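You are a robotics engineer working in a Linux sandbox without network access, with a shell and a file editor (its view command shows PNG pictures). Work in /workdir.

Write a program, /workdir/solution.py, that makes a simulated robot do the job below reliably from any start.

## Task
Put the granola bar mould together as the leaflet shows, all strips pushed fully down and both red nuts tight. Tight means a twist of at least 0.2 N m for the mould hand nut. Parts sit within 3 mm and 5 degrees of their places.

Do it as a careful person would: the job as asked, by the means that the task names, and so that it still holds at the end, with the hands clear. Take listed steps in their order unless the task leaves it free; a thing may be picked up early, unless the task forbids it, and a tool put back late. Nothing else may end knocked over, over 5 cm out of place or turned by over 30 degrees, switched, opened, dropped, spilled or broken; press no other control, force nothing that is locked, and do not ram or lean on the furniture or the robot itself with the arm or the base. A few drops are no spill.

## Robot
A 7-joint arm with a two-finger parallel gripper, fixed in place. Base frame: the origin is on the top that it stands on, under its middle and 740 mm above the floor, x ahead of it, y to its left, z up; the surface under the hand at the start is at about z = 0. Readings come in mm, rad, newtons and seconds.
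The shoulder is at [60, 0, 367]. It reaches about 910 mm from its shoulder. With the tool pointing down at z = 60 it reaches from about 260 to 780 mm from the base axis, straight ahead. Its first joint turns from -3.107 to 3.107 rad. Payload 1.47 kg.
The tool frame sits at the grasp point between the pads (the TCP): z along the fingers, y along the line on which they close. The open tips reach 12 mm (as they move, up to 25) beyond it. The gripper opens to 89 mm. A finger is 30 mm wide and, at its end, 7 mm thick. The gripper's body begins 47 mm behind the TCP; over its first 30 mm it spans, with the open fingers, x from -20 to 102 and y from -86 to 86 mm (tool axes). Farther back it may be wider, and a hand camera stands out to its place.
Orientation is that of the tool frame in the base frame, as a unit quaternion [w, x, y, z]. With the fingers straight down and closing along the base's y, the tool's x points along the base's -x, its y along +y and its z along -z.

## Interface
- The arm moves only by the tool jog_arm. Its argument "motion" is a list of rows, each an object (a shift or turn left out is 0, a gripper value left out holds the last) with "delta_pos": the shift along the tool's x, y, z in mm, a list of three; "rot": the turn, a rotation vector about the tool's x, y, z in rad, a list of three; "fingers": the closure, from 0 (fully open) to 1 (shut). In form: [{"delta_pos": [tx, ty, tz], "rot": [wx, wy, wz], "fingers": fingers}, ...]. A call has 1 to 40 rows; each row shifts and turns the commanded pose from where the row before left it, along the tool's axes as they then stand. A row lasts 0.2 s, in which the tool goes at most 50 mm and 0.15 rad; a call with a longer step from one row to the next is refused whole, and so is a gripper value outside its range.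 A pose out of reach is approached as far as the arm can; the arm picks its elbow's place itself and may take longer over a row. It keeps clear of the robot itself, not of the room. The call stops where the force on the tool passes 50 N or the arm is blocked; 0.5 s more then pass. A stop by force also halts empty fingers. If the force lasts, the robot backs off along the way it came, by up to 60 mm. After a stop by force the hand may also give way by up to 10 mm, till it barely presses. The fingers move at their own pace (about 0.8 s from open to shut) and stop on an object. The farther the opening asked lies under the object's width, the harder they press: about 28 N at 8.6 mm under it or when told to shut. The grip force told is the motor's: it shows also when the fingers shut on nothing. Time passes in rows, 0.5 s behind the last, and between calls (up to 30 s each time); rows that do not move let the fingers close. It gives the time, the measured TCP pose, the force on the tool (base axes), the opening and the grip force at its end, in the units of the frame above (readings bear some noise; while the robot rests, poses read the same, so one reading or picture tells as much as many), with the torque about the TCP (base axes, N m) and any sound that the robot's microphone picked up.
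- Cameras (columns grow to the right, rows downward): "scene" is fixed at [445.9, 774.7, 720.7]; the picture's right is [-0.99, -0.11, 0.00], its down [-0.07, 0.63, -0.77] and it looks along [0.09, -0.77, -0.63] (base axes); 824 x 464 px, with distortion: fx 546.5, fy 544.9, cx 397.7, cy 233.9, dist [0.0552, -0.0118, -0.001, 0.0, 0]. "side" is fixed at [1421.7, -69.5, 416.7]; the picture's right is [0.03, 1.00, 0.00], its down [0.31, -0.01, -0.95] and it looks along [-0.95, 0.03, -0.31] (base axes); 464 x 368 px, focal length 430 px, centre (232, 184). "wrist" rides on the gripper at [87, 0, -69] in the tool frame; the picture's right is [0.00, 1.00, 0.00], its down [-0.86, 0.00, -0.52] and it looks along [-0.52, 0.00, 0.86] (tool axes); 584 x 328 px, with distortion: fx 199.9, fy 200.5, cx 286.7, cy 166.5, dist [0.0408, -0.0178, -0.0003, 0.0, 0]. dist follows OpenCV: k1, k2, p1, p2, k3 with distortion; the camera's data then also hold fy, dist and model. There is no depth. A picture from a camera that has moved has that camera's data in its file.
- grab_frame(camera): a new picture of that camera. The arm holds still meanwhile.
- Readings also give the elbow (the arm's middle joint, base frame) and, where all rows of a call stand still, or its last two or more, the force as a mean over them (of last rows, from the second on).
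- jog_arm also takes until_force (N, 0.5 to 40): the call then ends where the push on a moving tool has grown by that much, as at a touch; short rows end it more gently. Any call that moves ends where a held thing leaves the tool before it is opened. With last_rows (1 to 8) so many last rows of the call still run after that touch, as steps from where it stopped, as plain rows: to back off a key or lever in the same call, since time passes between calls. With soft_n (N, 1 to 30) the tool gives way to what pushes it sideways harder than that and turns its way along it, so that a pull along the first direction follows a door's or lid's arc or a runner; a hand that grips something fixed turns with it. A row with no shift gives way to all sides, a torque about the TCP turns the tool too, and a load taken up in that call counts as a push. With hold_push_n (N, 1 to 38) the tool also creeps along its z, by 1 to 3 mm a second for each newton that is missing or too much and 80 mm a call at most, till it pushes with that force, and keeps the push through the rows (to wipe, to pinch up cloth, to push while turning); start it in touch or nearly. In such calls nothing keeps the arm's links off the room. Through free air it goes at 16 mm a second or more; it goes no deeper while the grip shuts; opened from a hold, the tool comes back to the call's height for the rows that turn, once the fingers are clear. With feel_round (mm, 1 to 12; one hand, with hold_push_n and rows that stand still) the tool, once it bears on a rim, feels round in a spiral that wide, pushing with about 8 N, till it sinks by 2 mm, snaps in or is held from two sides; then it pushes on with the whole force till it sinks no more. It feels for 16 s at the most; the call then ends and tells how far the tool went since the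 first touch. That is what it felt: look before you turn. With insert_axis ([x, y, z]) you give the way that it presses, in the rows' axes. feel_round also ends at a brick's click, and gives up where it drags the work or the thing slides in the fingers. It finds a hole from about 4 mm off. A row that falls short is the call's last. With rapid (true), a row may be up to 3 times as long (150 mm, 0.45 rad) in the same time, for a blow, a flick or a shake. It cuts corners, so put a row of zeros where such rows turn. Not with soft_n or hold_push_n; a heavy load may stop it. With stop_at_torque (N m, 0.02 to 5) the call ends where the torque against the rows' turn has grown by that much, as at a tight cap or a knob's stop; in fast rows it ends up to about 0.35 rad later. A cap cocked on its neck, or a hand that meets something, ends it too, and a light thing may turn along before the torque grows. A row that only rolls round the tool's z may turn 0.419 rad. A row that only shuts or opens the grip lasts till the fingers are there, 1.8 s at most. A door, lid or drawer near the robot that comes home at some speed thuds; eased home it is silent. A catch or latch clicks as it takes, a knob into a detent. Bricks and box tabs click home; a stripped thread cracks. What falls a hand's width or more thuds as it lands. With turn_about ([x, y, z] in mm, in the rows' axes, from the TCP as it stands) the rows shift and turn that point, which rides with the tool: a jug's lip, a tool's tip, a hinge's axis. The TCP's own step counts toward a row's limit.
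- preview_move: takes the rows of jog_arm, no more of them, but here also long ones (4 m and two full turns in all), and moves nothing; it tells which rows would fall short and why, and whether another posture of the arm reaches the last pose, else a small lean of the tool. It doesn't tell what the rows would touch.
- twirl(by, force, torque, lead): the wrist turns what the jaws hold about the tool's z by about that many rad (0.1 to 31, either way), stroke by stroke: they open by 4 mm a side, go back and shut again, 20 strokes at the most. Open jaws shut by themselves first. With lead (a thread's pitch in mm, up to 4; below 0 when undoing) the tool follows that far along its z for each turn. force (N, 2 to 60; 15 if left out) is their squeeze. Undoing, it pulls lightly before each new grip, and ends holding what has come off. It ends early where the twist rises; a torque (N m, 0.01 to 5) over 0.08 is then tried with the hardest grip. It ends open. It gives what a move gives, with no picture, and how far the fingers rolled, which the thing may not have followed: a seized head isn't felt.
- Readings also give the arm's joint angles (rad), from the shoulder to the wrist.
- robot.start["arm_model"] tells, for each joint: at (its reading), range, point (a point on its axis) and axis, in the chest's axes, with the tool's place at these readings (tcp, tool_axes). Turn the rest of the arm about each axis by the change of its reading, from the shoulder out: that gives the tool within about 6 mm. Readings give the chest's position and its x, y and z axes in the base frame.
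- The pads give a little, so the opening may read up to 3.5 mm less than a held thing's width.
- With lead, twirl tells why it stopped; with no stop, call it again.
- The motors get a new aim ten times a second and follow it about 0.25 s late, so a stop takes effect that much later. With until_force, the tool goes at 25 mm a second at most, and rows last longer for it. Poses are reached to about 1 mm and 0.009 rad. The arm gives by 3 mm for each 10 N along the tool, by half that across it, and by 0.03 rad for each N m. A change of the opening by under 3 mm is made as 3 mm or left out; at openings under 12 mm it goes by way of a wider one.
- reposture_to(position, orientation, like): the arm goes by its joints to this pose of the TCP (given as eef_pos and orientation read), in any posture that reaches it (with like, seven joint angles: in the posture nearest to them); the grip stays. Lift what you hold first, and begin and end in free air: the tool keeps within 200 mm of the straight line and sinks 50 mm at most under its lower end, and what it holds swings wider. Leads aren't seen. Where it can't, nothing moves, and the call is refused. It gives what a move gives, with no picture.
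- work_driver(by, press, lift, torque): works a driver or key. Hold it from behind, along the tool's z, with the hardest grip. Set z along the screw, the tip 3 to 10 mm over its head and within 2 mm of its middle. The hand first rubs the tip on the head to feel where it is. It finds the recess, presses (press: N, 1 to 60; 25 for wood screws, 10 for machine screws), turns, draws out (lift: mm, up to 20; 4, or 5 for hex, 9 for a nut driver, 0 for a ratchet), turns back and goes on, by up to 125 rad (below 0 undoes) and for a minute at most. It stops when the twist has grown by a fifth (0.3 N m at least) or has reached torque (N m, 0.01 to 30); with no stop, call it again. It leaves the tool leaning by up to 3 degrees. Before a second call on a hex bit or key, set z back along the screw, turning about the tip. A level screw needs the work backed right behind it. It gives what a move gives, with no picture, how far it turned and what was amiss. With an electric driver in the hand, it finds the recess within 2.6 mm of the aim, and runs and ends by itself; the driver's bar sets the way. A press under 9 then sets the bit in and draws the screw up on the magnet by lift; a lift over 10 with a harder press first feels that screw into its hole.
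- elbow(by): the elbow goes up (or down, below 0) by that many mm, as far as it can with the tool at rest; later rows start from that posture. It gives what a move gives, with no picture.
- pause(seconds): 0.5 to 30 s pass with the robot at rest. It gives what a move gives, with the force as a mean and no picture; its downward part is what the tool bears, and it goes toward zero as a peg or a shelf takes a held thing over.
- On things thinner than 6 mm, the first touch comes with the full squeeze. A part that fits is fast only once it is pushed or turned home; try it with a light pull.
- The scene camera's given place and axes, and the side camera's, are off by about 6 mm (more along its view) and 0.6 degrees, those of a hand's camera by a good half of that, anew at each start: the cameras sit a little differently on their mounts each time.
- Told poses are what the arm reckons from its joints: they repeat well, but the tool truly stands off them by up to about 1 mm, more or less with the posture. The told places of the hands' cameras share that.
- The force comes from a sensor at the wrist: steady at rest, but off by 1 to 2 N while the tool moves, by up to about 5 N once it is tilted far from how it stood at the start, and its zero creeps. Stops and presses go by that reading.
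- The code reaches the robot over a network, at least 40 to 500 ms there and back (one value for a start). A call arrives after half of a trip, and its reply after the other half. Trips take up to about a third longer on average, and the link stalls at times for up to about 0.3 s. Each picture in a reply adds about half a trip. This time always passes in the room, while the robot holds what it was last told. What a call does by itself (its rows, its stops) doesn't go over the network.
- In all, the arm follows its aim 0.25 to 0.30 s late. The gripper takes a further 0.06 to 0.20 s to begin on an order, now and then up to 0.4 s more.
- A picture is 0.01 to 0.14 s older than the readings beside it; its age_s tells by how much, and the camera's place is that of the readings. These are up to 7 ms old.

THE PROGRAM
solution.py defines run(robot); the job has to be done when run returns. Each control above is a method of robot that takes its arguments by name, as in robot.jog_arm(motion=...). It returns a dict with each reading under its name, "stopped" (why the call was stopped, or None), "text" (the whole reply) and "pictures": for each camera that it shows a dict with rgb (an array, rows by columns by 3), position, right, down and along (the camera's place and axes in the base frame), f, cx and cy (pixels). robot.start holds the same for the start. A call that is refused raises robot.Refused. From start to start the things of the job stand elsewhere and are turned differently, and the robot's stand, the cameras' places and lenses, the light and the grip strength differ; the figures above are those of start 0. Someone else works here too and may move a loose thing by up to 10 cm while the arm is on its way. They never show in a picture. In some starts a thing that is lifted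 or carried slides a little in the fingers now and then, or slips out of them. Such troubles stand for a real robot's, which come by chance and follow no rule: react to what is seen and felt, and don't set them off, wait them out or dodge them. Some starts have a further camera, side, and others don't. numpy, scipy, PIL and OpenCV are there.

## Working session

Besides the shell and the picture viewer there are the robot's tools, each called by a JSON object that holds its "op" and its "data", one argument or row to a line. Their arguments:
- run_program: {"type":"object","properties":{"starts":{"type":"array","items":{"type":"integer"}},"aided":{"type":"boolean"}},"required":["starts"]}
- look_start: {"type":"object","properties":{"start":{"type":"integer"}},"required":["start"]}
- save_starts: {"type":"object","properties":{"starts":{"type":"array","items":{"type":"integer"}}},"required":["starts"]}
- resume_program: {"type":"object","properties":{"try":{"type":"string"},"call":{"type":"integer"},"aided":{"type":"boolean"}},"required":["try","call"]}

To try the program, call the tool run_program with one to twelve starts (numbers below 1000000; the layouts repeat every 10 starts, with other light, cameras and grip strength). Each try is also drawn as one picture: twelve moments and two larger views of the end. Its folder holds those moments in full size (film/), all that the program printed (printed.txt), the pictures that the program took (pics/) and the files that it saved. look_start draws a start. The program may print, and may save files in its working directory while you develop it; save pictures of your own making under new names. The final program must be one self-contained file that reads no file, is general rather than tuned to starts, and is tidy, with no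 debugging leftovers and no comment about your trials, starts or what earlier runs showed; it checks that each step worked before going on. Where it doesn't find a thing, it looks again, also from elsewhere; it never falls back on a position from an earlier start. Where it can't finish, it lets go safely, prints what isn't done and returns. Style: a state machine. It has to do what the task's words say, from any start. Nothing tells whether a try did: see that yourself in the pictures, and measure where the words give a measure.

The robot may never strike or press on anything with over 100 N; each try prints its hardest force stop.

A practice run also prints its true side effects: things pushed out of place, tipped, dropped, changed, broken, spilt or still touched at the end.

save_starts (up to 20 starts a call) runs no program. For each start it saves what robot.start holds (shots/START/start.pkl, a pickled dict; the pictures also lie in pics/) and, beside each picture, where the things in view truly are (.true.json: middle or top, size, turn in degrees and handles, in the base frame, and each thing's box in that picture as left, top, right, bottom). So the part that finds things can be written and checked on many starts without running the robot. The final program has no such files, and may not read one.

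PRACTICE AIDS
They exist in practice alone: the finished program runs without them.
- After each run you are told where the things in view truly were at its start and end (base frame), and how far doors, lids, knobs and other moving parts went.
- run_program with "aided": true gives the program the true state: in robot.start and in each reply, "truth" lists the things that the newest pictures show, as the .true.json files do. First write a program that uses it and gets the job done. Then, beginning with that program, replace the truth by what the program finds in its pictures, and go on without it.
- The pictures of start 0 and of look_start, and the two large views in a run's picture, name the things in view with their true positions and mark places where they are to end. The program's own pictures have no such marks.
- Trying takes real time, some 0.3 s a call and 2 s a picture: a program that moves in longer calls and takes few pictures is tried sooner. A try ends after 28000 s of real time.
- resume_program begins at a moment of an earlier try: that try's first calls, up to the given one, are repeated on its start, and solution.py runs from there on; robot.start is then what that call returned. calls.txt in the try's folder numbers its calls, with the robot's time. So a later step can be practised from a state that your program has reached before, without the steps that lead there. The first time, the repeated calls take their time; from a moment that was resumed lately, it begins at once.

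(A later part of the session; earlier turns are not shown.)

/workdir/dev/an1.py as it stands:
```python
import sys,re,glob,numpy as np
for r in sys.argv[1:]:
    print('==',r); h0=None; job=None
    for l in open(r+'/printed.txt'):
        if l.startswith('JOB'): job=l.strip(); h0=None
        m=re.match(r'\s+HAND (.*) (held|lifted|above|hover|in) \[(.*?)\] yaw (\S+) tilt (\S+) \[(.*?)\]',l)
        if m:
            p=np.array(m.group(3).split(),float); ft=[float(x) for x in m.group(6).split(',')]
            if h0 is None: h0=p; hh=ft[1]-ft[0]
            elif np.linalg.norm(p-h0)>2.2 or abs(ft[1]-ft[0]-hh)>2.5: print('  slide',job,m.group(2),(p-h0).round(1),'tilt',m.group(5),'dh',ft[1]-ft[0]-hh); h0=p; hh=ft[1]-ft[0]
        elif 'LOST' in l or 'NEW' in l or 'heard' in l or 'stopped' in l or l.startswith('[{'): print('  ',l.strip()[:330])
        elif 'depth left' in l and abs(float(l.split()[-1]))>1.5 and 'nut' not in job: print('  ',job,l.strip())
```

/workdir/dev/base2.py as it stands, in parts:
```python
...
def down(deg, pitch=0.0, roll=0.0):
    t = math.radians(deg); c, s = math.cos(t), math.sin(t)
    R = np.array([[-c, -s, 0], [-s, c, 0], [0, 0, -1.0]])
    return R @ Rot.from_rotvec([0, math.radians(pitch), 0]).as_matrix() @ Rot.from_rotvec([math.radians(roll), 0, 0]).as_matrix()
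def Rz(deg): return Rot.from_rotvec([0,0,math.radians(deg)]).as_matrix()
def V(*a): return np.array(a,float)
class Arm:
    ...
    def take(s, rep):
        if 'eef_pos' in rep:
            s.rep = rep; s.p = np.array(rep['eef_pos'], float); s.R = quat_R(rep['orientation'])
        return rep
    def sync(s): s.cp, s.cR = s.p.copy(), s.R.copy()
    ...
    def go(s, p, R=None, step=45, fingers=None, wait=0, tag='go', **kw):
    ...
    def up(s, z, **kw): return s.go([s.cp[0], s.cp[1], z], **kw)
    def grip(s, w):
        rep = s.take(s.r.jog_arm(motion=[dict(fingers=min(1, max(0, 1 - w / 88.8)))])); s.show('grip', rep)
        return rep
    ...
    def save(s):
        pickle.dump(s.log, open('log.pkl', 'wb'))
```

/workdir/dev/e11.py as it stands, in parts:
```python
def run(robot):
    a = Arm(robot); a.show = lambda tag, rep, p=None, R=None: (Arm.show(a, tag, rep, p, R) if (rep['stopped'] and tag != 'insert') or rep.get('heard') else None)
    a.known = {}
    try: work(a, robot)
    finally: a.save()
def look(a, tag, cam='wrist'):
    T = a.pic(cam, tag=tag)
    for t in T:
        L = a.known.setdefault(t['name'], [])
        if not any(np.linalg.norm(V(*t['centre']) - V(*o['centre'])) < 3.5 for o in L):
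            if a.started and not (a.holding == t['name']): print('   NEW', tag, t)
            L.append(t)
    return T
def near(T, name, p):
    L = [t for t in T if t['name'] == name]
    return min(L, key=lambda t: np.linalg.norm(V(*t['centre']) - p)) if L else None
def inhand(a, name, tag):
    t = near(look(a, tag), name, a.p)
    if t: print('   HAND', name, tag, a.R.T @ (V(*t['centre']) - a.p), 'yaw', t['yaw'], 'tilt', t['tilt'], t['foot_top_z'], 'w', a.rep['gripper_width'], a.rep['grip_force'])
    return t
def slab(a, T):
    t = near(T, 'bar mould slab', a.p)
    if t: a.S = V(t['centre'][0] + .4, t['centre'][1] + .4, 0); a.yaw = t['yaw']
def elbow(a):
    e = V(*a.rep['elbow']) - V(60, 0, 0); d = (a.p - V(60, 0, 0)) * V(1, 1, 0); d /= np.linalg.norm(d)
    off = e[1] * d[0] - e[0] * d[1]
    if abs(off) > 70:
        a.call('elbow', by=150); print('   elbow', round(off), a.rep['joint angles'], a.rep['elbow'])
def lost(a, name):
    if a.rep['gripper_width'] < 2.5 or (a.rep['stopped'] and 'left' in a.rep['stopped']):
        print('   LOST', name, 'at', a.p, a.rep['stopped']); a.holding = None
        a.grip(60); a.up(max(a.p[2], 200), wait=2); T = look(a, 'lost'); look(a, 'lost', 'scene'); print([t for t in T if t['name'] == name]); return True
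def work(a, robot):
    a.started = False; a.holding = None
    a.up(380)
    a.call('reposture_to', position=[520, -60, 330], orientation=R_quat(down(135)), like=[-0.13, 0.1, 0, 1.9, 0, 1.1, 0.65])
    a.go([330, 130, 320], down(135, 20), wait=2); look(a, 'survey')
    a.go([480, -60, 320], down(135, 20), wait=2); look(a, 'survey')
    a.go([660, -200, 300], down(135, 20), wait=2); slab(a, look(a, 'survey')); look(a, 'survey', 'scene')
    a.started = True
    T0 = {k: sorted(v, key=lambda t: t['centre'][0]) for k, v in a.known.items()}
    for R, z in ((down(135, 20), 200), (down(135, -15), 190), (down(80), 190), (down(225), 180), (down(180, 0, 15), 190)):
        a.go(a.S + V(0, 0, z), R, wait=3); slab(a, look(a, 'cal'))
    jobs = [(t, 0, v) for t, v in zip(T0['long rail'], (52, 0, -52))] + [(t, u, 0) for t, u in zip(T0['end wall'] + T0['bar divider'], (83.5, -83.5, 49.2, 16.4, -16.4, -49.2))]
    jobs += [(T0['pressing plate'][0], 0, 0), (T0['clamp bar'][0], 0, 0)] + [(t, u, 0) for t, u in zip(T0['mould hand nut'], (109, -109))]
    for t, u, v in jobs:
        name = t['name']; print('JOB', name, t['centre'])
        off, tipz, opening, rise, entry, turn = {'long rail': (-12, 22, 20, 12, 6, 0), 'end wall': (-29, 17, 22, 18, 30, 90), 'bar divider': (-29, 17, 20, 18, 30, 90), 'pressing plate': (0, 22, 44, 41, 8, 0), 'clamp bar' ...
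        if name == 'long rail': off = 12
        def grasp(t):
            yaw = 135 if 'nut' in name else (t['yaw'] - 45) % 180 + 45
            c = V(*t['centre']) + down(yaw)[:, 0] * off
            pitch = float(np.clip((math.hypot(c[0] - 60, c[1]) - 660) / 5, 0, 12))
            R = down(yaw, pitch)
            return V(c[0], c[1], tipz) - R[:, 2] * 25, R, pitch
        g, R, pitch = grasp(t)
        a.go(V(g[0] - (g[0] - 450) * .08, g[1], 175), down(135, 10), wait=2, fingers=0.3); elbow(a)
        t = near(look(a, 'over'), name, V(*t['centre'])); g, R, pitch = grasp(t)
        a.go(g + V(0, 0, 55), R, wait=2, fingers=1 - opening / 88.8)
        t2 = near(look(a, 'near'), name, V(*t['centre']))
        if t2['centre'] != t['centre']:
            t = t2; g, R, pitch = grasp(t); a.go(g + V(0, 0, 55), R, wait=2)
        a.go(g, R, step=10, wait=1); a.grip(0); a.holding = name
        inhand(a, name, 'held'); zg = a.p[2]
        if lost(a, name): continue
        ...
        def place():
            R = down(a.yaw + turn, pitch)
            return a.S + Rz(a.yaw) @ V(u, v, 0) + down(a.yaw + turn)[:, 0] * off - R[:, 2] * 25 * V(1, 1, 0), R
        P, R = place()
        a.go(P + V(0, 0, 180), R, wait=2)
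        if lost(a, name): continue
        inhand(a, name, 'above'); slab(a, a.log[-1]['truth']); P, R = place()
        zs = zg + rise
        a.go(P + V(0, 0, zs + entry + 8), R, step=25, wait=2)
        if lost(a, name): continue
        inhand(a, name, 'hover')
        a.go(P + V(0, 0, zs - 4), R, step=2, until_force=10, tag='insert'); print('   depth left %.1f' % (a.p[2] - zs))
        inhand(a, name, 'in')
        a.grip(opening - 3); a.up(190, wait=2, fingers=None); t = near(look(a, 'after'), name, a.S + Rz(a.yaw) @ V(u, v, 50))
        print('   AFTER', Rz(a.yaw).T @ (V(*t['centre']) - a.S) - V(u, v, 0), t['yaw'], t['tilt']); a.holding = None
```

```bash
cd /workdir; python3 - <<'EOF'
s=open('dev/e11.py').read()
s=s.replace("def run(robot):\n","import sys\ndef run(robot):\n    sys.stdout = open('out.txt', 'w')\n")
s=s.replace("finally: a.save()","finally: a.save(); sys.stdout.close(); sys.stdout = sys.__stdout__")
s=s.replace("""    a.go([330, 130, 320], down(135, 20), wait=2); look(a, 'survey')
    a.go([480, -60, 320], down(135, 20), wait=2); look(a, 'survey')
    a.go([660, -200, 300], down(135, 20), wait=2); slab(a, look(a, 'survey')); look(a, 'survey', 'scene')
""","""    for az, r in ((0, 450), (35, 350), (-22, 640)):
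        a.go([r * math.cos(math.radians(az)), r * math.sin(math.radians(az)), 340], down(180 + az, 20), wait=2); slab(a, look(a, 'survey'))
""")
s=s.replace("""    for R, z in ((down(135, 20), 200), (down(135, -15), 190), (down(80), 190), (down(225), 180), (down(180, 0, 15), 190)):
        a.go(a.S + V(0, 0, z), R, wait=3); slab(a, look(a, 'cal'))""",
"""    for th, pitch, z, back in ((255, 0, 220, 0), (225, 0, 150, 25), (180, 15, 230, 50), (135, 0, 150, -20), (135, 15, 230, 40), (75, 0, 220, -10)):
        a.go(a.S + V(0, 0, z) - down(th)[:, 0] * back, down(th, pitch), wait=3); slab(a, look(a, 'cal'))""")
s=s.replace("""{'long rail': (-12, 22, 20, 12, 6, 0), 'end wall': (-29, 17, 22, 18, 30, 90), 'bar divider': (-29, 17, 20, 18, 30, 90), 'pressing plate': (0, 22, 44, 41, 8, 0), 'clamp bar': (32, 10, 42, 63, 28, 0), 'mould hand nut': (0, 12, 40, 90, 12, 0)}[name]
        if name == 'long rail': off = 12""","""{'long rail': (0, 15, 20, 12, 6, 0), 'end wall': (-28, 14, 22, 18, 30, 90), 'bar divider': (-24, 14, 20, 18, 30, 90), 'pressing plate': (0, 21.5, 44, 41, 7, 0), 'clamp bar': (20, 8, 42, 63, 27, 0), 'mould hand nut': (0, 7.5, 40, 90, 12, 45)}[name]""")
s=s.replace("yaw = 135 if 'nut' in name","yaw = 225 if 'nut' in name")
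s=s.replace("""        a.go(V(g[0] - (g[0] - 450) * .08, g[1], 175), down(135, 10), wait=2, fingers=0.3); elbow(a)""","""        a.go(V(g[0] - (g[0] - 450) * .08, g[1], 175), down(225 if 'nut' in name else 135, 10), wait=2, fingers=0.3); elbow(a)""")
s=s.replace("""        a.go(P + V(0, 0, zs + entry + 8), R, step=25, wait=2)
        if lost(a, name): continue
        inhand(a, name, 'hover')
        a.go(P + V(0, 0, zs - 4), R, step=2, until_force=10, tag='insert'); print('   depth left %.1f' % (a.p[2] - zs))
""","""        probe = {'long rail': (0, -14 if v > 0 else 14), 'end wall': (-16 * np.sign(u), -10), 'bar divider': (12, -10), 'pressing plate': (0, 14), 'clamp bar': (0, 9), 'mould hand nut': (6.4, -6.4)}[name]
        Q = P + Rz(a.yaw) @ V(*probe, 0)
        a.go(Q + V(0, 0, zs + entry + 25), R, step=25, wait=2)
        if lost(a, name): continue
        inhand(a, name, 'hover')
        a.go(Q + V(0, 0, zs + entry - 5), R, step=1.5, until_force=8, tag='insert'); print('   probe %.1f' % (a.p[2] - zs - entry)); zs = a.p[2] - entry
        inhand(a, name, 'probe')
        a.up(zs + entry + 4); a.go(P + V(0, 0, zs + entry + 4), R, wait=2)
        for du, dv in ((0, 0), (1.5, 1.5), (-1.5, -1.5), (1.5, -1.5), (-1.5, 1.5)):
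            d = Rz(a.yaw) @ V(du, dv, 0)
            if du: a.up(a.p[2] + 4); a.go(V(*(P + d)[:2], a.cp[2]), R, wait=1)
            a.go(P + d + V(0, 0, zs - 4), R, step=1.5, until_force=5, tag='insert'); left = a.p[2] - zs
            if left > 1.5:
                a.take(robot.jog_arm(motion=[{}] * 20, hold_push_n=10, soft_n=1.5)); a.sync()
            print('   try', du, dv, '%.1f %.1f' % (left, a.p[2] - zs))
            if a.p[2] - zs < 1.5: break
        print('   depth left %.1f' % (a.p[2] - zs))
""")
s=s.replace("        g, R, pitch = grasp(t)\n        a.go(V(","        g, R, pitch = grasp(t)\n        a.go(V(")
s=s.replace("    for t, u, v in jobs:\n","    for t, u, v in jobs:\n        a.job = (t, u, v); a.jobs = jobs\n")
s=s.replace("print([t for t in T if t['name'] == name]); return True","""t = near(T, name, V(*a.job[0]['centre'])); print('   LANDED', a.job[0]['centre'], t)
        if t and t['tilt'] < 6 and t['foot_top_z'][0] < 20 and len(a.jobs) < 17:
            a.jobs.insert([i for i, j in enumerate(a.jobs) if j is a.job or (j[0] is a.job[0])][0] + 1, (t, a.job[1], a.job[2]))
        return True""")
s=s.replace("a.grip(opening - 3); a.up(190","a.grip(opening - 3); a.up(a.p[2] + 25, step=10); a.up(190")
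open('dev/e14.py','w').write(s)
s=open('dev/an1.py').read()
s=s.replace("open(r+'/printed.txt')","open(r+'/out.txt')").replace("hover|in","hover|probe|in").replace("or l.startswith('[{')","or 'LANDED' in l").replace("or 'stopped' in l ","or ('stopped' in l and 'left the tool' not in l) ")
s=s.replace("job=l.strip()","job=l.strip()[4:].split(' [')[0]")
s+="""        elif l.strip().startswith('try') and float(l.split()[-1])>1.5: print('  ',job,l.strip())
"""
open('dev/an1.py','w').write(s)
EOF
cat dev/base2.py dev/e14.py > solution.py; python3 -m py_compile solution.py
```

```text
(no output)
```

{"op": "run_program", "data": {
  "starts": [7,8,19,10,11,12,13,14,16,17],
  "aided": true
}}

```text
start 7: the program ran to its end; ended at 496 s after 337 calls; force stops 0; side effects: none; picture: runs/019_start7/film.png
truly, at the start (base frame, mm): end wall middle [774.0, -162.0, 19.0], turned 135.0 degrees; bar divider middle [752.0, -184.0, 19.0], turned 135.0 degrees; end wall middle [730.0, -206.0, 19.0], turned 135.0 degrees; bar divider middle [708.0, -228.0, 19.0], turned 135.0 degrees; bar divider middle [686.0, -250.0, 19.0], turned 135.0 degrees; bar divider middle [664.0, -272.0, 19.0], turned 135.0 degrees; long rail middle [642.0, -294.0, 22.0], turned 135.0 degrees; long rail middle [621.0, -316.0, 22.0], turned 135.0 degrees; long rail middle [599.0, -338.0, 22.0], turned 135.0 degrees; pressing plate middle [279.0, 180.0, 21.0], turned 140.0 degrees; clamp bar middle [197.0, 105.0, 20.0], turned 140.0 degrees; mould hand nut middle [376.0, 226.0, 14.0], turned 140.0 degrees; mould hand nut middle [307.0, 284.0, 14.0], turned 140.0 degrees; bar mould leaflet middle [267.0, -240.0, 133.0], turned 133.0 degrees; bar mould parts tray middle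 [686.0, -250.0, 7.0], turned 135.0 degrees
truly, at the end (base frame, mm): end wall middle [522.0, -133.0, 37.0], turned -135.0 degrees; bar divider middle [498.0, -108.0, 37.0], turned -135.0 degrees; end wall middle [403.0, -14.0, 37.0], turned -135.0 degrees; bar divider middle [474.0, -85.0, 37.0], turned -135.0 degrees; bar divider middle [451.0, -62.0, 37.0], turned -135.0 degrees; bar divider middle [428.0, -39.0, 37.0], turned -135.0 degrees; long rail middle [499.0, -37.0, 34.0], turned 135.0 degrees; long rail middle [463.0, -74.0, 34.0], turned 135.0 degrees; long rail middle [426.0, -111.0, 34.0], turned 135.0 degrees; pressing plate middle [463.0, -73.0, 62.0], turned 135.0 degrees; clamp bar middle [464.0, -74.0, 83.0], turned 135.0 degrees; mould hand nut middle [540.0, -151.0, 104.0], turned 96.0 degrees; mould hand nut middle [386.0, 3.0, 104.0], turned 95.0 degrees; bar mould slab middle [463.0, -74.0, 53.0], turned 135.0 degrees; bar mould parts tray middle [687.0, -250.0, 7.0], turned 135.0 degrees; bar mould leaflet middle [267.0, -240.0, 133.0], turned 133.0 degrees

start 8: the program ran to its end; ended at 501 s after 322 calls; force stops 0; side effects: none; picture: runs/019_start8/film.png
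truly, at the start (base frame, mm): end wall middle [767.0, -172.0, 19.0], turned 135.0 degrees; bar divider middle [745.0, -194.0, 19.0], turned 135.0 degrees; end wall middle [723.0, -216.0, 19.0], turned 135.0 degrees; bar divider middle [701.0, -238.0, 19.0], turned 135.0 degrees; bar divider middle [679.0, -259.0, 19.0], turned 135.0 degrees; bar divider middle [657.0, -281.0, 19.0], turned 135.0 degrees; long rail middle [635.0, -303.0, 22.0], turned 135.0 degrees; long rail middle [613.0, -325.0, 22.0], turned 135.0 degrees; long rail middle [591.0, -347.0, 22.0], turned 135.0 degrees; pressing plate middle [305.0, 199.0, 21.0], turned 140.0 degrees; clamp bar middle [222.0, 125.0, 20.0], turned 140.0 degrees; mould hand nut middle [403.0, 244.0, 14.0], turned 140.0 degrees; mould hand nut middle [334.0, 303.0, 14.0], turned 140.0 degrees; bar mould slab middle [463.0, -74.0, 53.0], turned 135.0 degrees; bar mould leaflet middle [264.0, -249.0, 133.0], turned 133.0 degrees; bar mould parts tray middle [679.0, -259.0, 7.0], turned 135.0 degrees
truly, at the end (base frame, mm): end wall middle [522.0, -132.0, 37.0], turned -135.0 degrees; bar divider middle [736.0, -200.0, 16.0], turned 151.0 degrees; end wall middle [403.0, -14.0, 37.0], turned -135.0 degrees; bar divider middle [474.0, -84.0, 37.0], turned -135.0 degrees; bar divider middle [450.0, -61.0, 37.0], turned -135.0 degrees; bar divider middle [427.0, -38.0, 37.0], turned -135.0 degrees; long rail middle [499.0, -36.0, 34.0], turned 135.0 degrees; long rail middle [462.0, -73.0, 34.0], turned 135.0 degrees; long rail middle [426.0, -110.0, 34.0], turned 135.0 degrees; pressing plate middle [461.0, -73.0, 62.0], turned 135.0 degrees; clamp bar middle [461.0, -74.0, 83.0], turned 135.0 degrees; mould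 hand nut middle [540.0, -151.0, 104.0], turned 95.0 degrees; mould hand nut middle [386.0, 3.0, 104.0], turned 95.0 degrees; bar mould slab middle [463.0, -74.0, 53.0], turned 135.0 degrees; bar mould parts tray middle [679.0, -262.0, 7.0], turned 134.0 degrees; bar mould leaflet middle [264.0, -249.0, 133.0], turned 133.0 degrees

start 19: the program ran to its end; ended at 464 s after 342 calls; force stops 0; side effects: none; picture: runs/019_start19/film.png
truly, at the start (base frame, mm): end wall middle [782.0, -180.0, 19.0], turned 141.0 degrees; bar divider middle [763.0, -204.0, 19.0], turned 141.0 degrees; end wall middle [743.0, -228.0, 19.0], turned 141.0 degrees; bar divider middle [723.0, -252.0, 19.0], turned 141.0 degrees; bar divider middle [704.0, -276.0, 19.0], turned 141.0 degrees; bar divider middle [684.0, -300.0, 19.0], turned 141.0 degrees; long rail middle [664.0, -324.0, 22.0], turned 141.0 degrees; long rail middle [645.0, -348.0, 22.0], turned 141.0 degrees; long rail middle [625.0, -372.0, 22.0], turned 141.0 degrees; pressing plate middle [296.0, 163.0, 21.0], turned 133.0 degrees; clamp bar middle [205.0, 99.0, 20.0], turned 133.0 degrees; mould hand nut middle [399.0, 196.0, 14.0], turned 133.0 degrees; mould hand nut middle [338.0, 262.0, 14.0], turned 133.0 degrees; bar mould leaflet middle [279.0, -252.0, 133.0], turned 135.0 degrees; bar mould slab middle [463.0, -74.0, 53.0], turned 135.0 degrees
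truly, at the end (base frame, mm): end wall middle [522.0, -133.0, 37.0], turned -135.0 degrees; bar divider middle [497.0, -108.0, 37.0], turned -135.0 degrees; end wall middle [403.0, -14.0, 37.0], turned -135.0 degrees; bar divider middle [474.0, -85.0, 37.0], turned -135.0 degrees; bar divider middle [451.0, -62.0, 37.0], turned -135.0 degrees; bar divider middle [428.0, -38.0, 37.0], turned -135.0 degrees; long rail middle [499.0, -36.0, 34.0], turned 135.0 degrees; long rail middle [462.0, -73.0, 34.0], turned 135.0 degrees; long rail middle [426.0, -110.0, 34.0], turned 135.0 degrees; pressing plate middle [463.0, -74.0, 62.0], turned 135.0 degrees; clamp bar middle [463.0, -74.0, 83.0], turned 135.0 degrees; mould hand nut middle [540.0, -151.0, 104.0], turned 87.0 degrees; mould hand nut middle [386.0, 3.0, 104.0], turned 87.0 degrees; bar mould slab middle [463.0, -74.0, 53.0], turned 135.0 degrees; bar mould parts tray middle [703.0, -277.0, 7.0], turned 140.0 degrees; bar mould leaflet middle [279.0, -252.0, 133.0], turned 135.0 degrees

start 10: the program ran to its end; ended at 529 s after 335 calls; force stops 0; side effects: none; picture: runs/019_start10/film.png
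truly, at the start (base frame, mm): end wall middle [779.0, -174.0, 19.0], turned 132.0 degrees; bar divider middle [756.0, -195.0, 19.0], turned 132.0 degrees; end wall middle [733.0, -216.0, 19.0], turned 132.0 degrees; bar divider middle [710.0, -236.0, 19.0], turned 132.0 degrees; bar divider middle [687.0, -257.0, 19.0], turned 132.0 degrees; bar divider middle [664.0, -278.0, 19.0], turned 132.0 degrees; long rail middle [641.0, -299.0, 22.0], turned 132.0 degrees; long rail middle [618.0, -319.0, 22.0], turned 132.0 degrees; long rail middle [595.0, -340.0, 22.0], turned 132.0 degrees; pressing plate middle [307.0, 192.0, 21.0], turned 140.0 degrees; clamp bar middle [225.0, 117.0, 20.0], turned 140.0 degrees; mould hand nut middle [404.0, 239.0, 14.0], turned 140.0 degrees; mould hand nut middle [335.0, 296.0, 14.0], turned 140.0 degrees; bar mould fittings tray middle [283.0, 186.0, 8.0], turned 140.0 degrees
truly, at the end (base frame, mm): end wall middle [521.0, -133.0, 37.0], turned -135.0 degrees; bar divider middle [497.0, -109.0, 37.0], turned -135.0 degrees; end wall middle [403.0, -14.0, 37.0], turned -135.0 degrees; bar divider middle [474.0, -85.0, 37.0], turned -135.0 degrees; bar divider middle [450.0, -62.0, 37.0], turned -135.0 degrees; bar divider middle [427.0, -39.0, 37.0], turned -135.0 degrees; long rail middle [499.0, -37.0, 34.0], turned 135.0 degrees; long rail middle [462.0, -74.0, 34.0], turned 135.0 degrees; long rail middle [425.0, -110.0, 34.0], turned 135.0 degrees; pressing plate middle [463.0, -74.0, 62.0], turned 135.0 degrees; clamp bar middle [463.0, -75.0, 83.0], turned 135.0 degrees; mould hand nut middle [540.0, -151.0, 104.0], turned 96.0 degrees; mould hand nut middle [386.0, 3.0, 104.0], turned 97.0 degrees; bar mould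 slab middle [463.0, -74.0, 53.0], turned 135.0 degrees; bar mould parts tray middle [685.0, -260.0, 7.0], turned 131.0 degrees; bar mould leaflet middle [283.0, -246.0, 133.0], turned 137.0 degrees

start 11: the program ran to its end; ended at 521 s after 352 calls; force stops 0; side effects: none; picture: runs/019_start11/film.png
truly, at the start (base frame, mm): end wall middle [796.0, -198.0, 19.0], turned 130.0 degrees; bar divider middle [772.0, -218.0, 19.0], turned 130.0 degrees; end wall middle [748.0, -237.0, 19.0], turned 130.0 degrees; bar divider middle [724.0, -257.0, 19.0], turned 130.0 degrees; bar divider middle [700.0, -277.0, 19.0], turned 130.0 degrees; bar divider middle [676.0, -297.0, 19.0], turned 130.0 degrees; long rail middle [652.0, -316.0, 22.0], turned 130.0 degrees; long rail middle [628.0, -336.0, 22.0], turned 130.0 degrees; long rail middle [605.0, -356.0, 22.0], turned 130.0 degrees; pressing plate middle [301.0, 189.0, 21.0], turned 138.0 degrees; clamp bar middle [216.0, 118.0, 20.0], turned 138.0 degrees; mould hand nut middle [400.0, 231.0, 14.0], turned 138.0 degrees; mould hand nut middle [334.0, 292.0, 14.0], turned 138.0 degrees; bar mould leaflet middle [295.0, -279.0, 133.0], turned 134.0 degrees; bar mould slab middle [463.0, -74.0, 53.0], turned 135.0 degrees
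truly, at the end (base frame, mm): end wall middle [523.0, -133.0, 37.0], turned -135.0 degrees; bar divider middle [800.0, -180.0, 13.0], turned 96.0 degrees; end wall middle [404.0, -14.0, 37.0], turned -135.0 degrees; bar divider middle [499.0, -60.0, 52.0], turned -134.0 degrees; bar divider middle [451.0, -61.0, 37.0], turned -135.0 degrees; bar divider middle [428.0, -38.0, 37.0], turned -135.0 degrees; long rail middle [499.0, -36.0, 34.0], turned 135.0 degrees; long rail middle [463.0, -73.0, 34.0], turned 135.0 degrees; long rail middle [426.0, -110.0, 34.0], turned 135.0 degrees; pressing plate middle [301.0, 189.0, 21.0], turned 138.0 degrees; clamp bar middle [216.0, 118.0, 20.0], turned 138.0 degrees; mould hand nut middle [541.0, -151.0, 104.0], turned 93.0 degrees; mould hand nut middle [334.0, 292.0, 14.0], turned 138.0 degrees; bar mould slab middle [463.0, -74.0, 53.0], turned 135.0 degrees; bar mould parts tray middle [670.0, -264.0, 7.0], turned 134.0 degrees; bar mould leaflet middle [295.0, -279.0, 133.0], turned 134.0 degrees

start 12: the program ran to its end; ended at 512 s after 327 calls; force stops 0; side effects: none; picture: runs/019_start12/film.png
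truly, at the start (base frame, mm): end wall middle [769.0, -154.0, 19.0], turned 140.0 degrees; bar divider middle [749.0, -178.0, 19.0], turned 140.0 degrees; end wall middle [729.0, -201.0, 19.0], turned 140.0 degrees; bar divider middle [708.0, -225.0, 19.0], turned 140.0 degrees; bar divider middle [688.0, -249.0, 19.0], turned 140.0 degrees; bar divider middle [668.0, -272.0, 19.0], turned 140.0 degrees; long rail middle [648.0, -296.0, 22.0], turned 140.0 degrees; long rail middle [628.0, -319.0, 22.0], turned 140.0 degrees; long rail middle [608.0, -343.0, 22.0], turned 140.0 degrees; pressing plate middle [306.0, 165.0, 21.0], turned 123.0 degrees; clamp bar middle [205.0, 118.0, 20.0], turned 123.0 degrees; mould hand nut middle [412.0, 181.0, 14.0], turned 123.0 degrees; mould hand nut middle [363.0, 257.0, 14.0], turned 123.0 degrees; bar mould fittings tray middle [281.0, 167.0, 8.0], turned 123.0 degrees; bar mould slab middle [463.0, -74.0, 53.0], turned 135.0 degrees
truly, at the end (base frame, mm): end wall middle [523.0, -133.0, 37.0], turned -135.0 degrees; bar divider middle [498.0, -108.0, 37.0], turned -135.0 degrees; end wall middle [404.0, -15.0, 37.0], turned -135.0 degrees; bar divider middle [707.0, -208.0, 16.0], turned 139.0 degrees; bar divider middle [452.0, -63.0, 37.0], turned -135.0 degrees; bar divider middle [428.0, -39.0, 37.0], turned -135.0 degrees; long rail middle [500.0, -37.0, 34.0], turned 135.0 degrees; long rail middle [463.0, -74.0, 34.0], turned 135.0 degrees; long rail middle [426.0, -111.0, 34.0], turned 135.0 degrees; pressing plate middle [463.0, -74.0, 62.0], turned 135.0 degrees; clamp bar middle [464.0, -74.0, 83.0], turned 135.0 degrees; mould hand nut middle [540.0, -151.0, 104.0], turned 75.0 degrees; mould hand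 nut middle [386.0, 3.0, 104.0], turned 72.0 degrees; bar mould slab middle [463.0, -74.0, 53.0], turned 135.0 degrees; bar mould parts tray middle [688.0, -249.0, 7.0], turned 140.0 degrees; bar mould leaflet middle [289.0, -258.0, 133.0], turned 134.0 degrees

start 13: the program ran to its end; ended at 529 s after 302 calls; force stops 0; side effects: none; picture: runs/019_start13/film.png
truly, at the start (base frame, mm): end wall middle [797.0, -187.0, 19.0], turned 133.0 degrees; bar divider middle [774.0, -208.0, 19.0], turned 133.0 degrees; end wall middle [751.0, -229.0, 19.0], turned 133.0 degrees; bar divider middle [729.0, -250.0, 19.0], turned 133.0 degrees; bar divider middle [706.0, -271.0, 19.0], turned 133.0 degrees; bar divider middle [683.0, -293.0, 19.0], turned 133.0 degrees; long rail middle [660.0, -314.0, 22.0], turned 133.0 degrees; long rail middle [638.0, -335.0, 22.0], turned 133.0 degrees; long rail middle [615.0, -356.0, 22.0], turned 133.0 degrees; pressing plate middle [295.0, 159.0, 21.0], turned 134.0 degrees; clamp bar middle [205.0, 94.0, 20.0], turned 134.0 degrees; mould hand nut middle [396.0, 195.0, 14.0], turned 134.0 degrees; mould hand nut middle [334.0, 259.0, 14.0], turned 134.0 degrees; bar mould slab middle [463.0, -74.0, 53.0], turned 135.0 degrees; bar mould fittings tray middle [270.0, 156.0, 8.0], turned 134.0 degrees
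truly, at the end (base frame, mm): end wall middle [725.0, -141.0, 17.0], turned 146.0 degrees; bar divider middle [763.0, -211.0, 15.0], turned 141.0 degrees; end wall middle [402.0, -14.0, 37.0], turned -135.0 degrees; bar divider middle [750.0, -276.0, 15.0], turned 136.0 degrees; bar divider middle [732.0, -325.0, 12.0], turned 134.0 degrees; bar divider middle [684.0, -353.0, 14.0], turned 140.0 degrees; long rail middle [499.0, -37.0, 34.0], turned 135.0 degrees; long rail middle [462.0, -74.0, 34.0], turned 135.0 degrees; long rail middle [425.0, -111.0, 34.0], turned 135.0 degrees; pressing plate middle [461.0, -74.0, 62.0], turned 135.0 degrees; clamp bar middle [462.0, -74.0, 83.0], turned 135.0 degrees; mould hand nut middle [540.0, -152.0, 104.0], turned 89.0 degrees; mould hand nut middle [385.0, 2.0, 104.0], turned 89.0 degrees; bar mould slab middle [463.0, -75.0, 53.0], turned 135.0 degrees; bar mould parts tray middle [657.0, -257.0, 7.0], turned 135.0 degrees; bar mould leaflet middle [306.0, -295.0, 133.0], turned 130.0 degrees

start 14: the program ran to its end; ended at 480 s after 327 calls; force stops 0; side effects: none; picture: runs/019_start14/film.png
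truly, at the start (base frame, mm): end wall middle [779.0, -160.0, 19.0], turned 137.0 degrees; bar divider middle [758.0, -183.0, 19.0], turned 137.0 degrees; end wall middle [736.0, -205.0, 19.0], turned 137.0 degrees; bar divider middle [715.0, -228.0, 19.0], turned 137.0 degrees; bar divider middle [694.0, -250.0, 19.0], turned 137.0 degrees; bar divider middle [673.0, -273.0, 19.0], turned 137.0 degrees; long rail middle [651.0, -296.0, 22.0], turned 137.0 degrees; long rail middle [630.0, -318.0, 22.0], turned 137.0 degrees; long rail middle [609.0, -341.0, 22.0], turned 137.0 degrees; pressing plate middle [303.0, 154.0, 21.0], turned 137.0 degrees; clamp bar middle [216.0, 85.0, 20.0], turned 137.0 degrees; mould hand nut middle [403.0, 195.0, 14.0], turned 137.0 degrees; mould hand nut middle [337.0, 257.0, 14.0], turned 137.0 degrees; bar mould slab middle [463.0, -74.0, 53.0], turned 135.0 degrees; bar mould leaflet middle [303.0, -283.0, 133.0], turned 133.0 degrees; bar mould fittings tray middle [278.0, 150.0, 8.0], turned 137.0 degrees
truly, at the end (base frame, mm): end wall middle [522.0, -133.0, 37.0], turned -135.0 degrees; bar divider middle [751.0, -192.0, 16.0], turned 138.0 degrees; end wall middle [403.0, -14.0, 37.0], turned -135.0 degrees; bar divider middle [474.0, -84.0, 37.0], turned -135.0 degrees; bar divider middle [451.0, -62.0, 37.0], turned -135.0 degrees; bar divider middle [428.0, -38.0, 37.0], turned -135.0 degrees; long rail middle [499.0, -36.0, 34.0], turned 135.0 degrees; long rail middle [463.0, -73.0, 34.0], turned 135.0 degrees; long rail middle [426.0, -110.0, 34.0], turned 135.0 degrees; pressing plate middle [463.0, -73.0, 62.0], turned 135.0 degrees; clamp bar middle [463.0, -73.0, 83.0], turned 135.0 degrees; mould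 hand nut middle [540.0, -151.0, 104.0], turned 91.0 degrees; mould hand nut middle [386.0, 3.0, 104.0], turned 93.0 degrees; bar mould slab middle [463.0, -74.0, 53.0], turned 135.0 degrees; bar mould parts tray middle [696.0, -249.0, 7.0], turned 137.0 degrees; bar mould leaflet middle [303.0, -283.0, 133.0], turned 133.0 degrees

start 16: the program ran to its end; ended at 463 s after 344 calls; force stops 0; side effects: none; picture: runs/019_start16/film.png
truly, at the start (base frame, mm): end wall middle [783.0, -182.0, 19.0], turned 129.0 degrees; bar divider middle [758.0, -202.0, 19.0], turned 129.0 degrees; end wall middle [734.0, -221.0, 19.0], turned 129.0 degrees; bar divider middle [710.0, -241.0, 19.0], turned 129.0 degrees; bar divider middle [686.0, -260.0, 19.0], turned 129.0 degrees; bar divider middle [662.0, -280.0, 19.0], turned 129.0 degrees; long rail middle [638.0, -299.0, 22.0], turned 129.0 degrees; long rail middle [614.0, -319.0, 22.0], turned 129.0 degrees; long rail middle [590.0, -338.0, 22.0], turned 129.0 degrees; pressing plate middle [297.0, 158.0, 21.0], turned 141.0 degrees; clamp bar middle [217.0, 82.0, 20.0], turned 141.0 degrees; mould hand nut middle [394.0, 207.0, 14.0], turned 141.0 degrees; mould hand nut middle [324.0, 263.0, 14.0], turned 141.0 degrees; bar mould slab middle [463.0, -74.0, 53.0], turned 135.0 degrees; bar mould leaflet middle [305.0, -273.0, 133.0], turned 135.0 degrees; bar mould parts tray middle [686.0, -260.0, 7.0], turned 129.0 degrees
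truly, at the end (base frame, mm): end wall middle [523.0, -132.0, 37.0], turned -135.0 degrees; bar divider middle [498.0, -107.0, 37.0], turned -135.0 degrees; end wall middle [404.0, -14.0, 37.0], turned -135.0 degrees; bar divider middle [475.0, -85.0, 37.0], turned -135.0 degrees; bar divider middle [451.0, -61.0, 37.0], turned -135.0 degrees; bar divider middle [428.0, -38.0, 37.0], turned -135.0 degrees; long rail middle [499.0, -36.0, 34.0], turned 135.0 degrees; long rail middle [463.0, -73.0, 34.0], turned 135.0 degrees; long rail middle [426.0, -110.0, 34.0], turned 135.0 degrees; pressing plate middle [463.0, -74.0, 62.0], turned 135.0 degrees; clamp bar middle [463.0, -74.0, 83.0], turned 135.0 degrees; mould hand nut middle [540.0, -151.0, 104.0], turned 96.0 degrees; mould hand nut middle [386.0, 3.0, 104.0], turned 97.0 degrees; bar mould slab middle [463.0, -74.0, 53.0], turned 135.0 degrees; bar mould parts tray middle [687.0, -260.0, 7.0], turned 129.0 degrees; bar mould leaflet middle [305.0, -273.0, 133.0], turned 135.0 degrees

start 17: the program ran to its end; ended at 547 s after 350 calls; force stops 0; side effects: none; picture: runs/019_start17/film.png
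truly, at the start (base frame, mm): end wall middle [774.0, -162.0, 19.0], turned 135.0 degrees; bar divider middle [752.0, -184.0, 19.0], turned 135.0 degrees; end wall middle [730.0, -206.0, 19.0], turned 135.0 degrees; bar divider middle [708.0, -228.0, 19.0], turned 135.0 degrees; bar divider middle [686.0, -250.0, 19.0], turned 135.0 degrees; bar divider middle [664.0, -272.0, 19.0], turned 135.0 degrees; long rail middle [642.0, -294.0, 22.0], turned 135.0 degrees; long rail middle [621.0, -316.0, 22.0], turned 135.0 degrees; long rail middle [599.0, -338.0, 22.0], turned 135.0 degrees; pressing plate middle [279.0, 180.0, 21.0], turned 140.0 degrees; clamp bar middle [197.0, 105.0, 20.0], turned 140.0 degrees; mould hand nut middle [376.0, 226.0, 14.0], turned 140.0 degrees; mould hand nut middle [307.0, 284.0, 14.0], turned 140.0 degrees; bar mould leaflet middle [267.0, -240.0, 133.0], turned 133.0 degrees; bar mould slab middle [463.0, -74.0, 53.0], turned 135.0 degrees; bar mould parts tray middle [686.0, -250.0, 7.0], turned 135.0 degrees
truly, at the end (base frame, mm): end wall middle [522.0, -133.0, 37.0], turned -135.0 degrees; bar divider middle [498.0, -108.0, 37.0], turned -135.0 degrees; end wall middle [403.0, -14.0, 37.0], turned -135.0 degrees; bar divider middle [474.0, -85.0, 37.0], turned -135.0 degrees; bar divider middle [451.0, -62.0, 37.0], turned -135.0 degrees; bar divider middle [428.0, -38.0, 37.0], turned -135.0 degrees; long rail middle [499.0, -37.0, 34.0], turned 135.0 degrees; long rail middle [462.0, -74.0, 34.0], turned 135.0 degrees; long rail middle [425.0, -110.0, 34.0], turned 135.0 degrees; pressing plate middle [464.0, -74.0, 62.0], turned 135.0 degrees; clamp bar middle [463.0, -73.0, 83.0], turned 135.0 degrees; mould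 hand nut middle [540.0, -151.0, 104.0], turned 90.0 degrees; mould hand nut middle [386.0, 3.0, 104.0], turned 95.0 degrees; bar mould slab middle [463.0, -74.0, 53.0], turned 135.0 degrees; bar mould parts tray middle [689.0, -249.0, 7.0], turned 135.0 degrees; bar mould leaflet middle [267.0, -240.0, 133.0], turned 133.0 degrees
```

```bash
cd /workdir; python3 dev/an1.py runs/019_* | cut -c1-260
```

```text
== runs/019_start10
  slide end wall lifted [-0.8  0.8  5.6] tilt 1 dh 1.0
   NEW held {'name': 'bar mould parts tray', 'centre': [685.0, -260.0, 7.0], 'size': [260.0, 300.0, 13.0], 'yaw': 132.0, 'tilt': 0, 'foot_top_z': [0.0, 13.0]}
  slide bar divider lifted [-0.2 -0.2  5.2] tilt 1 dh 3.0
  slide bar divider probe [-0.6 -0.7 -0.7] tilt 0 dh -3.0
== runs/019_start11
  slide long rail lifted [-0.1  0.6  4.7] tilt 0 dh 1.0
  slide long rail above [0.  1.1 5.2] tilt 0 dh 1.0
  slide end wall above [1.3 1.4 1.3] tilt 0 dh 1.0
   LOST bar divider at [ 661.4 -277.7   61.8] stopped in row 3: the held thing left the tool; the commanded pose is now the measured one
   LANDED [676.0, -297.0, 19.0] {'name': 'bar divider', 'centre': [678.0, -297.0, 19.0], 'size': [132.0, 5.0, 30.0], 'yaw': 130.0, 'tilt': 0, 'foot_top_z': [4.0, 34.0]}
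  slide bar divider above [0.7 0.7 1.8] tilt 3 dh 6.0
  slide bar divider probe [ 0.1 -0.6 -1.4] tilt 0 dh -6.0
   NEW lifted {'name': 'bar mould parts tray', 'centre': [670.0, -264.0, 7.0], 'size': [260.0, 300.0, 13.0], 'yaw': 134.0, 'tilt': 0, 'foot_top_z': [0.0, 13.0]}
  slide bar divider lifted [20.2 -1.7 37.3] tilt 28 dh 59.0
  slide bar divider hover [  8.    1.  -10.7] tilt 15 dh -26.0
  slide bar divider probe [-40.2 -21.3  10.2] tilt 0 dh -33.0
   bar divider try 0 0 14.5 14.0
   bar divider try 1.5 1.5 14.2 13.3
   bar divider try -1.5 -1.5 14.3 13.9
   bar divider try 1.5 -1.5 15.0 13.6
   bar divider try -1.5 1.5 14.3 13.6
   bar divider depth left 13.6
  slide bar divider in [  9.7 -11.6 -15. ] tilt 0 dh 0.0
   LOST bar divider at [ 784.  -157.6   90.7] None
   LANDED [772.0, -218.0, 19.0] {'name': 'bar divider', 'centre': [800.0, -180.0, 13.0], 'size': [132.0, 5.0, 30.0], 'yaw': 96.0, 'tilt': 99, 'foot_top_z': [0.0, 27.0]}
   LOST pressing plate at [362.4 105.8 181. ] None
   LANDED [301.0, 189.0, 21.0] {'name': 'pressing plate', 'centre': [301.0, 189.0, 21.0], 'size': [180.0, 120.0, 33.0], 'yaw': 138.0, 'tilt': 0, 'foot_top_z': [4.0, 37.0]}
   LOST pressing plate at [343.3 141.  237.8] None
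   LANDED [301.0, 189.0, 21.0] {'name': 'pressing plate', 'centre': [301.0, 189.0, 21.0], 'size': [180.0, 120.0, 33.0], 'yaw': 138.0, 'tilt': 0, 'foot_top_z': [4.0, 37.0]}
   LOST pressing plate at [330.8 161.4 276.8] None
   LANDED [301.0, 189.0, 21.0] {'name': 'pressing plate', 'centre': [301.0, 189.0, 21.0], 'size': [180.0, 120.0, 33.0], 'yaw': 138.0, 'tilt': 0, 'foot_top_z': [4.0, 37.0]}
   LOST pressing plate at [322.9 174.7 293.1] None
   LANDED [301.0, 189.0, 21.0] {'name': 'pressing plate', 'centre': [301.0, 189.0, 21.0], 'size': [180.0, 120.0, 33.0], 'yaw': 138.0, 'tilt': 0, 'foot_top_z': [4.0, 37.0]}
   LOST clamp bar at [294.6 157.7 323.5] None
   LANDED [216.0, 118.0, 20.0] {'name': 'clamp bar', 'centre': [216.0, 118.0, 20.0], 'size': [242.0, 26.0, 8.0], 'yaw': 138.0, 'tilt': 0, 'foot_top_z': [16.0, 24.0]}
   LOST mould hand nut at [315.5 204.9 319.3] None
   LANDED [334.0, 292.0, 14.0] {'name': 'mould hand nut', 'centre': [334.0, 292.0, 14.0], 'size': [27.0, 26.0, 20.0], 'yaw': 138.0, 'tilt': 0, 'foot_top_z': [4.0, 24.0]}
== runs/019_start12
  slide long rail above [-0.1  0.2  4.5] tilt 0 dh 0.0
  slide bar divider above [-1.2 -0.6  1.4] tilt 2 dh 3.0
  slide bar divider in [ 0.5  1.3 -0.9] tilt 0 dh -3.0
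  slide bar divider above [-1.1 -1.3  1.9] tilt 2 dh 5.0
   LOST bar divider at [ 665.8 -209.8  152.5] stopped in row 4: the held thing left the tool; the commanded pose is now the measured one
   NEW lost {'name': 'bar divider', 'centre': [707.0, -208.0, 16.0], 'size': [132.0, 5.0, 30.0], 'yaw': 139.0, 'tilt': 90, 'foot_top_z': [13.0, 18.0]}
   LANDED [708.0, -225.0, 19.0] {'name': 'bar divider', 'centre': [707.0, -208.0, 16.0], 'size': [132.0, 5.0, 30.0], 'yaw': 139.0, 'tilt': 90, 'foot_top_z': [13.0, 18.0]}
  slide bar divider hover [-2.4  0.8  0.8] tilt 0 dh 1.0
  slide clamp bar above [ 0.8 -0.9  3.5] tilt 2 dh 10.0
  slide clamp bar probe [-0.6 -0.5  0.1] tilt 1 dh -10.0
  slide mould hand nut above [ 0.8  0.2 -2.7] tilt 0 dh 0.0
== runs/019_start13
  slide long rail above [ 1.2 -0.1 -2. ] tilt 0 dh 1.0
  slide long rail hover [ 1.3 -0.2 -1.9] tilt 0 dh 0.0
  slide long rail above [1.  0.3 2.8] tilt 0 dh 0.0
   LOST end wall at [ 699.7 -206.5  181.8] stopped in row 7: the held thing left the tool; the commanded pose is now the measured one
   NEW lost {'name': 'end wall', 'centre': [708.0, -147.0, 17.0], 'size': [132.0, 8.0, 30.0], 'yaw': 136.0, 'tilt': 88, 'foot_top_z': [4.0, 30.0]}
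   NEW lost {'name': 'bar divider', 'centre': [758.0, -204.0, 17.0], 'size': [132.0, 5.0, 30.0], 'yaw': 140.0, 'tilt': 90, 'foot_top_z': [9.0, 25.0]}
   NEW lost {'name': 'end wall', 'centre': [745.0, -252.0, 23.0], 'size': [132.0, 8.0, 30.0], 'yaw': 136.0, 'tilt': 3, 'foot_top_z': [4.0, 41.0]}
   NEW lost {'name': 'bar divider', 'centre': [731.0, -268.0, 15.0], 'size': [132.0, 5.0, 30.0], 'yaw': 134.0, 'tilt': 90, 'foot_top_z': [11.0, 19.0]}
   NEW lost {'name': 'bar divider', 'centre': [730.0, -318.0, 12.0], 'size': [132.0, 5.0, 30.0], 'yaw': 135.0, 'tilt': 90, 'foot_top_z': [4.0, 19.0]}
   NEW lost {'name': 'bar divider', 'centre': [681.0, -346.0, 14.0], 'size': [132.0, 5.0, 30.0], 'yaw': 141.0, 'tilt': 90, 'foot_top_z': [11.0, 18.0]}
   NEW lost {'name': 'bar mould parts tray', 'centre': [653.0, -250.0, 7.0], 'size': [260.0, 300.0, 13.0], 'yaw': 136.0, 'tilt': 0, 'foot_top_z': [0.0, 13.0]}
   LANDED [751.0, -229.0, 19.0] {'name': 'end wall', 'centre': [745.0, -252.0, 23.0], 'size': [132.0, 8.0, 30.0], 'yaw': 136.0, 'tilt': 3, 'foot_top_z': [4.0, 41.0]}
   NEW held {'name': 'bar divider', 'centre': [762.0, -205.0, 17.0], 'size': [132.0, 5.0, 30.0], 'yaw': 140.0, 'tilt': 90, 'foot_top_z': [9.0, 25.0]}
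   NEW held {'name': 'bar divider', 'centre': [736.0, -269.0, 22.0], 'size': [132.0, 5.0, 30.0], 'yaw': 136.0, 'tilt': 90, 'foot_top_z': [9.0, 35.0]}
   NEW held {'name': 'bar divider', 'centre': [734.0, -319.0, 12.0], 'size': [132.0, 5.0, 30.0], 'yaw': 135.0, 'tilt': 90, 'foot_top_z': [4.0, 19.0]}
   NEW held {'name': 'bar divider', 'centre': [685.0, -348.0, 14.0], 'size': [132.0, 5.0, 30.0], 'yaw': 141.0, 'tilt': 90, 'foot_top_z': [11.0, 18.0]}
   NEW held {'name': 'bar mould parts tray', 'centre': [657.0, -252.0, 7.0], 'size': [260.0, 300.0, 13.0], 'yaw': 136.0, 'tilt': 0, 'foot_top_z': [0.0, 13.0]}
  slide end wall lifted [-1.2  0.3 14.5] tilt 1 dh -4.0
  slide end wall above [ 1.  -1.3 -2.4] tilt 1 dh 0.0
   end wall try 0 0 15.2 13.4
   end wall try 1.5 1.5 14.4 14.2
   end wall try -1.5 -1.5 14.4 13.5
   end wall try 1.5 -1.5 14.6 14.1
  slide end wall in [ 0.1 -0.9  0.1] tilt 2 dh -3.0
   LOST end wall at [ 695.5 -129.8   46.2] None
   NEW lost {'name': 'end wall', 'centre': [719.0, -144.0, 17.0], 'size': [132.0, 8.0, 30.0], 'yaw': 135.0, 'tilt': 88, 'foot_top_z': [4.0, 30.0]}
   LANDED [797.0, -187.0, 19.0] {'name': 'end wall', 'centre': [719.0, -144.0, 17.0], 'size': [132.0, 8.0, 30.0], 'yaw': 135.0, 'tilt': 88, 'foot_top_z': [4.0, 30.0]}
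   LOST bar divider at [ 715.6 -253.8   47.9] None
   NEW lost {'name': 'bar divider', 'centre': [746.0, -264.0, 15.0], 'size': [132.0, 5.0, 30.0], 'yaw': 137.0, 'tilt': 90, 'foot_top_z': [11.0, 19.0]}
   LANDED [683.0, -293.0, 19.0] {'name': 'bar divider', 'centre': [685.0, -349.0, 14.0], 'size': [132.0, 5.0, 30.0], 'yaw': 141.0, 'tilt': 90, 'foot_top_z': [11.0, 18.0]}
   LOST bar divider at [ 728.  -246.3   48.1] None
   NEW lost {'name': 'bar divider', 'centre': [742.0, -274.0, 15.0], 'size': [132.0, 5.0, 30.0], 'yaw': 137.0, 'tilt': 90, 'foot_top_z': [11.0, 19.0]}
   LANDED [706.0, -271.0, 19.0] {'name': 'bar divider', 'centre': [742.0, -274.0, 15.0], 'size': [132.0, 5.0, 30.0], 'yaw': 137.0, 'tilt': 90, 'foot_top_z': [11.0, 19.0]}
   LOST bar divider at [ 724.  -257.8   48.1] None
   LANDED [729.0, -250.0, 19.0] {'name': 'bar divider', 'centre': [752.0, -272.0, 15.0], 'size': [132.0, 5.0, 30.0], 'yaw': 136.0, 'tilt': 90, 'foot_top_z': [11.0, 18.0]}
   NEW held {'name': 'end wall', 'centre': [721.0, -148.0, 17.0], 'size': [132.0, 8.0, 30.0], 'yaw': 138.0, 'tilt': 90, 'foot_top_z': [8.0, 26.0]}
   NEW held {'name': 'bar mould parts tray', 'centre': [657.0, -257.0, 7.0], 'size': [260.0, 300.0, 13.0], 'yaw': 135.0, 'tilt': 0, 'foot_top_z': [0.0, 13.0]}
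   LOST bar divider at [ 746.8 -189.5   53.9] None
   NEW lost {'name': 'end wall', 'centre': [725.0, -141.0, 17.0], 'size': [132.0, 8.0, 30.0], 'yaw': 146.0, 'tilt': 90, 'foot_top_z': [13.0, 21.0]}
   LANDED [774.0, -208.0, 19.0] {'name': 'bar divider', 'centre': [763.0, -211.0, 15.0], 'size': [132.0, 5.0, 30.0], 'yaw': 141.0, 'tilt': 89, 'foot_top_z': [4.0, 25.0]}
  slide mould hand nut hover [-1.5 -0.9  1.6] tilt 0 dh 0.0
== runs/019_start14
  slide long rail above [-0.5 -0.   4.3] tilt 0 dh 1.0
   NEW lifted {'name': 'bar divider', 'centre': [750.0, -192.0, 16.0], 'size': [132.0, 5.0, 30.0], 'yaw': 137.0, 'tilt': 90, 'foot_top_z': [13.0, 18.0]}
  slide end wall lifted [-0.6 -0.3  5.2] tilt 1 dh 2.0
   LOST bar divider at [ 732.8 -172.6   43.4] None
   LANDED [758.0, -183.0, 19.0] {'name': 'bar divider', 'centre': [751.0, -192.0, 16.0], 'size': [132.0, 5.0, 30.0], 'yaw': 138.0, 'tilt': 90, 'foot_top_z': [13.0, 18.0]}
== runs/019_start16
  slide long rail above [-0.3 -0.1  2.4] tilt 0 dh 0.0
   bar divider try 0 0 14.9 14.7
== runs/019_start17
   NEW held {'name': 'bar mould parts tray', 'centre': [689.0, -248.0, 7.0], 'size': [260.0, 300.0, 13.0], 'yaw': 135.0, 'tilt': 0, 'foot_top_z': [0.0, 13.0]}
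  slide clamp bar lifted [-0.5 -0.2  7.2] tilt 20 dh 83.0
  slide clamp bar hover [-0.1  0.8 -2.9] tilt 11 dh -37.0
  slide clamp bar probe [-0.2 -0.1 -4.8] tilt 0 dh -46.0
   LOST mould hand nut at [376.  226.1  32. ] None
   LANDED [376.0, 226.0, 14.0] {'name': 'mould hand nut', 'centre': [316.0, 247.0, 14.0], 'size': [27.0, 26.0, 20.0], 'yaw': 135.0, 'tilt': 0, 'foot_top_z': [4.0, 24.0]}
== runs/019_start19
  slide bar divider lifted [-0.8 -0.2  2.9] tilt 1 dh 0.0
== runs/019_start7
  slide clamp bar lifted [-0.7 -0.5  6.5] tilt 19 dh 77.0
  slide clamp bar hover [ 0.4  0.  -2.6] tilt 11 dh -32.0
  slide clamp bar probe [-0.6  0.3 -4. ] tilt 0 dh -45.0
== runs/019_start8
   NEW lifted {'name': 'bar divider', 'centre': [737.0, -204.0, 16.0], 'size': [132.0, 5.0, 30.0], 'yaw': 134.0, 'tilt': 90, 'foot_top_z': [13.0, 18.0]}
   NEW lifted {'name': 'bar divider', 'centre': [704.0, -242.0, 19.0], 'size': [132.0, 5.0, 30.0], 'yaw': 134.0, 'tilt': 0, 'foot_top_z': [4.0, 34.0]}
  slide end wall lifted [-0.4  0.3  5.7] tilt 1 dh 1.0
  slide end wall probe [-0.8 -1.9 -0.7] tilt 0 dh -1.0
   LOST bar divider at [ 719.7 -186.    43.8] None
   NEW lost {'name': 'bar divider', 'centre': [736.0, -200.0, 16.0], 'size': [132.0, 5.0, 30.0], 'yaw': 151.0, 'tilt': 90, 'foot_top_z': [13.0, 18.0]}
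   LANDED [745.0, -194.0, 19.0] {'name': 'bar divider', 'centre': [736.0, -200.0, 16.0], 'size': [132.0, 5.0, 30.0], 'yaw': 151.0, 'tilt': 90, 'foot_top_z': [13.0, 18.0]}
```

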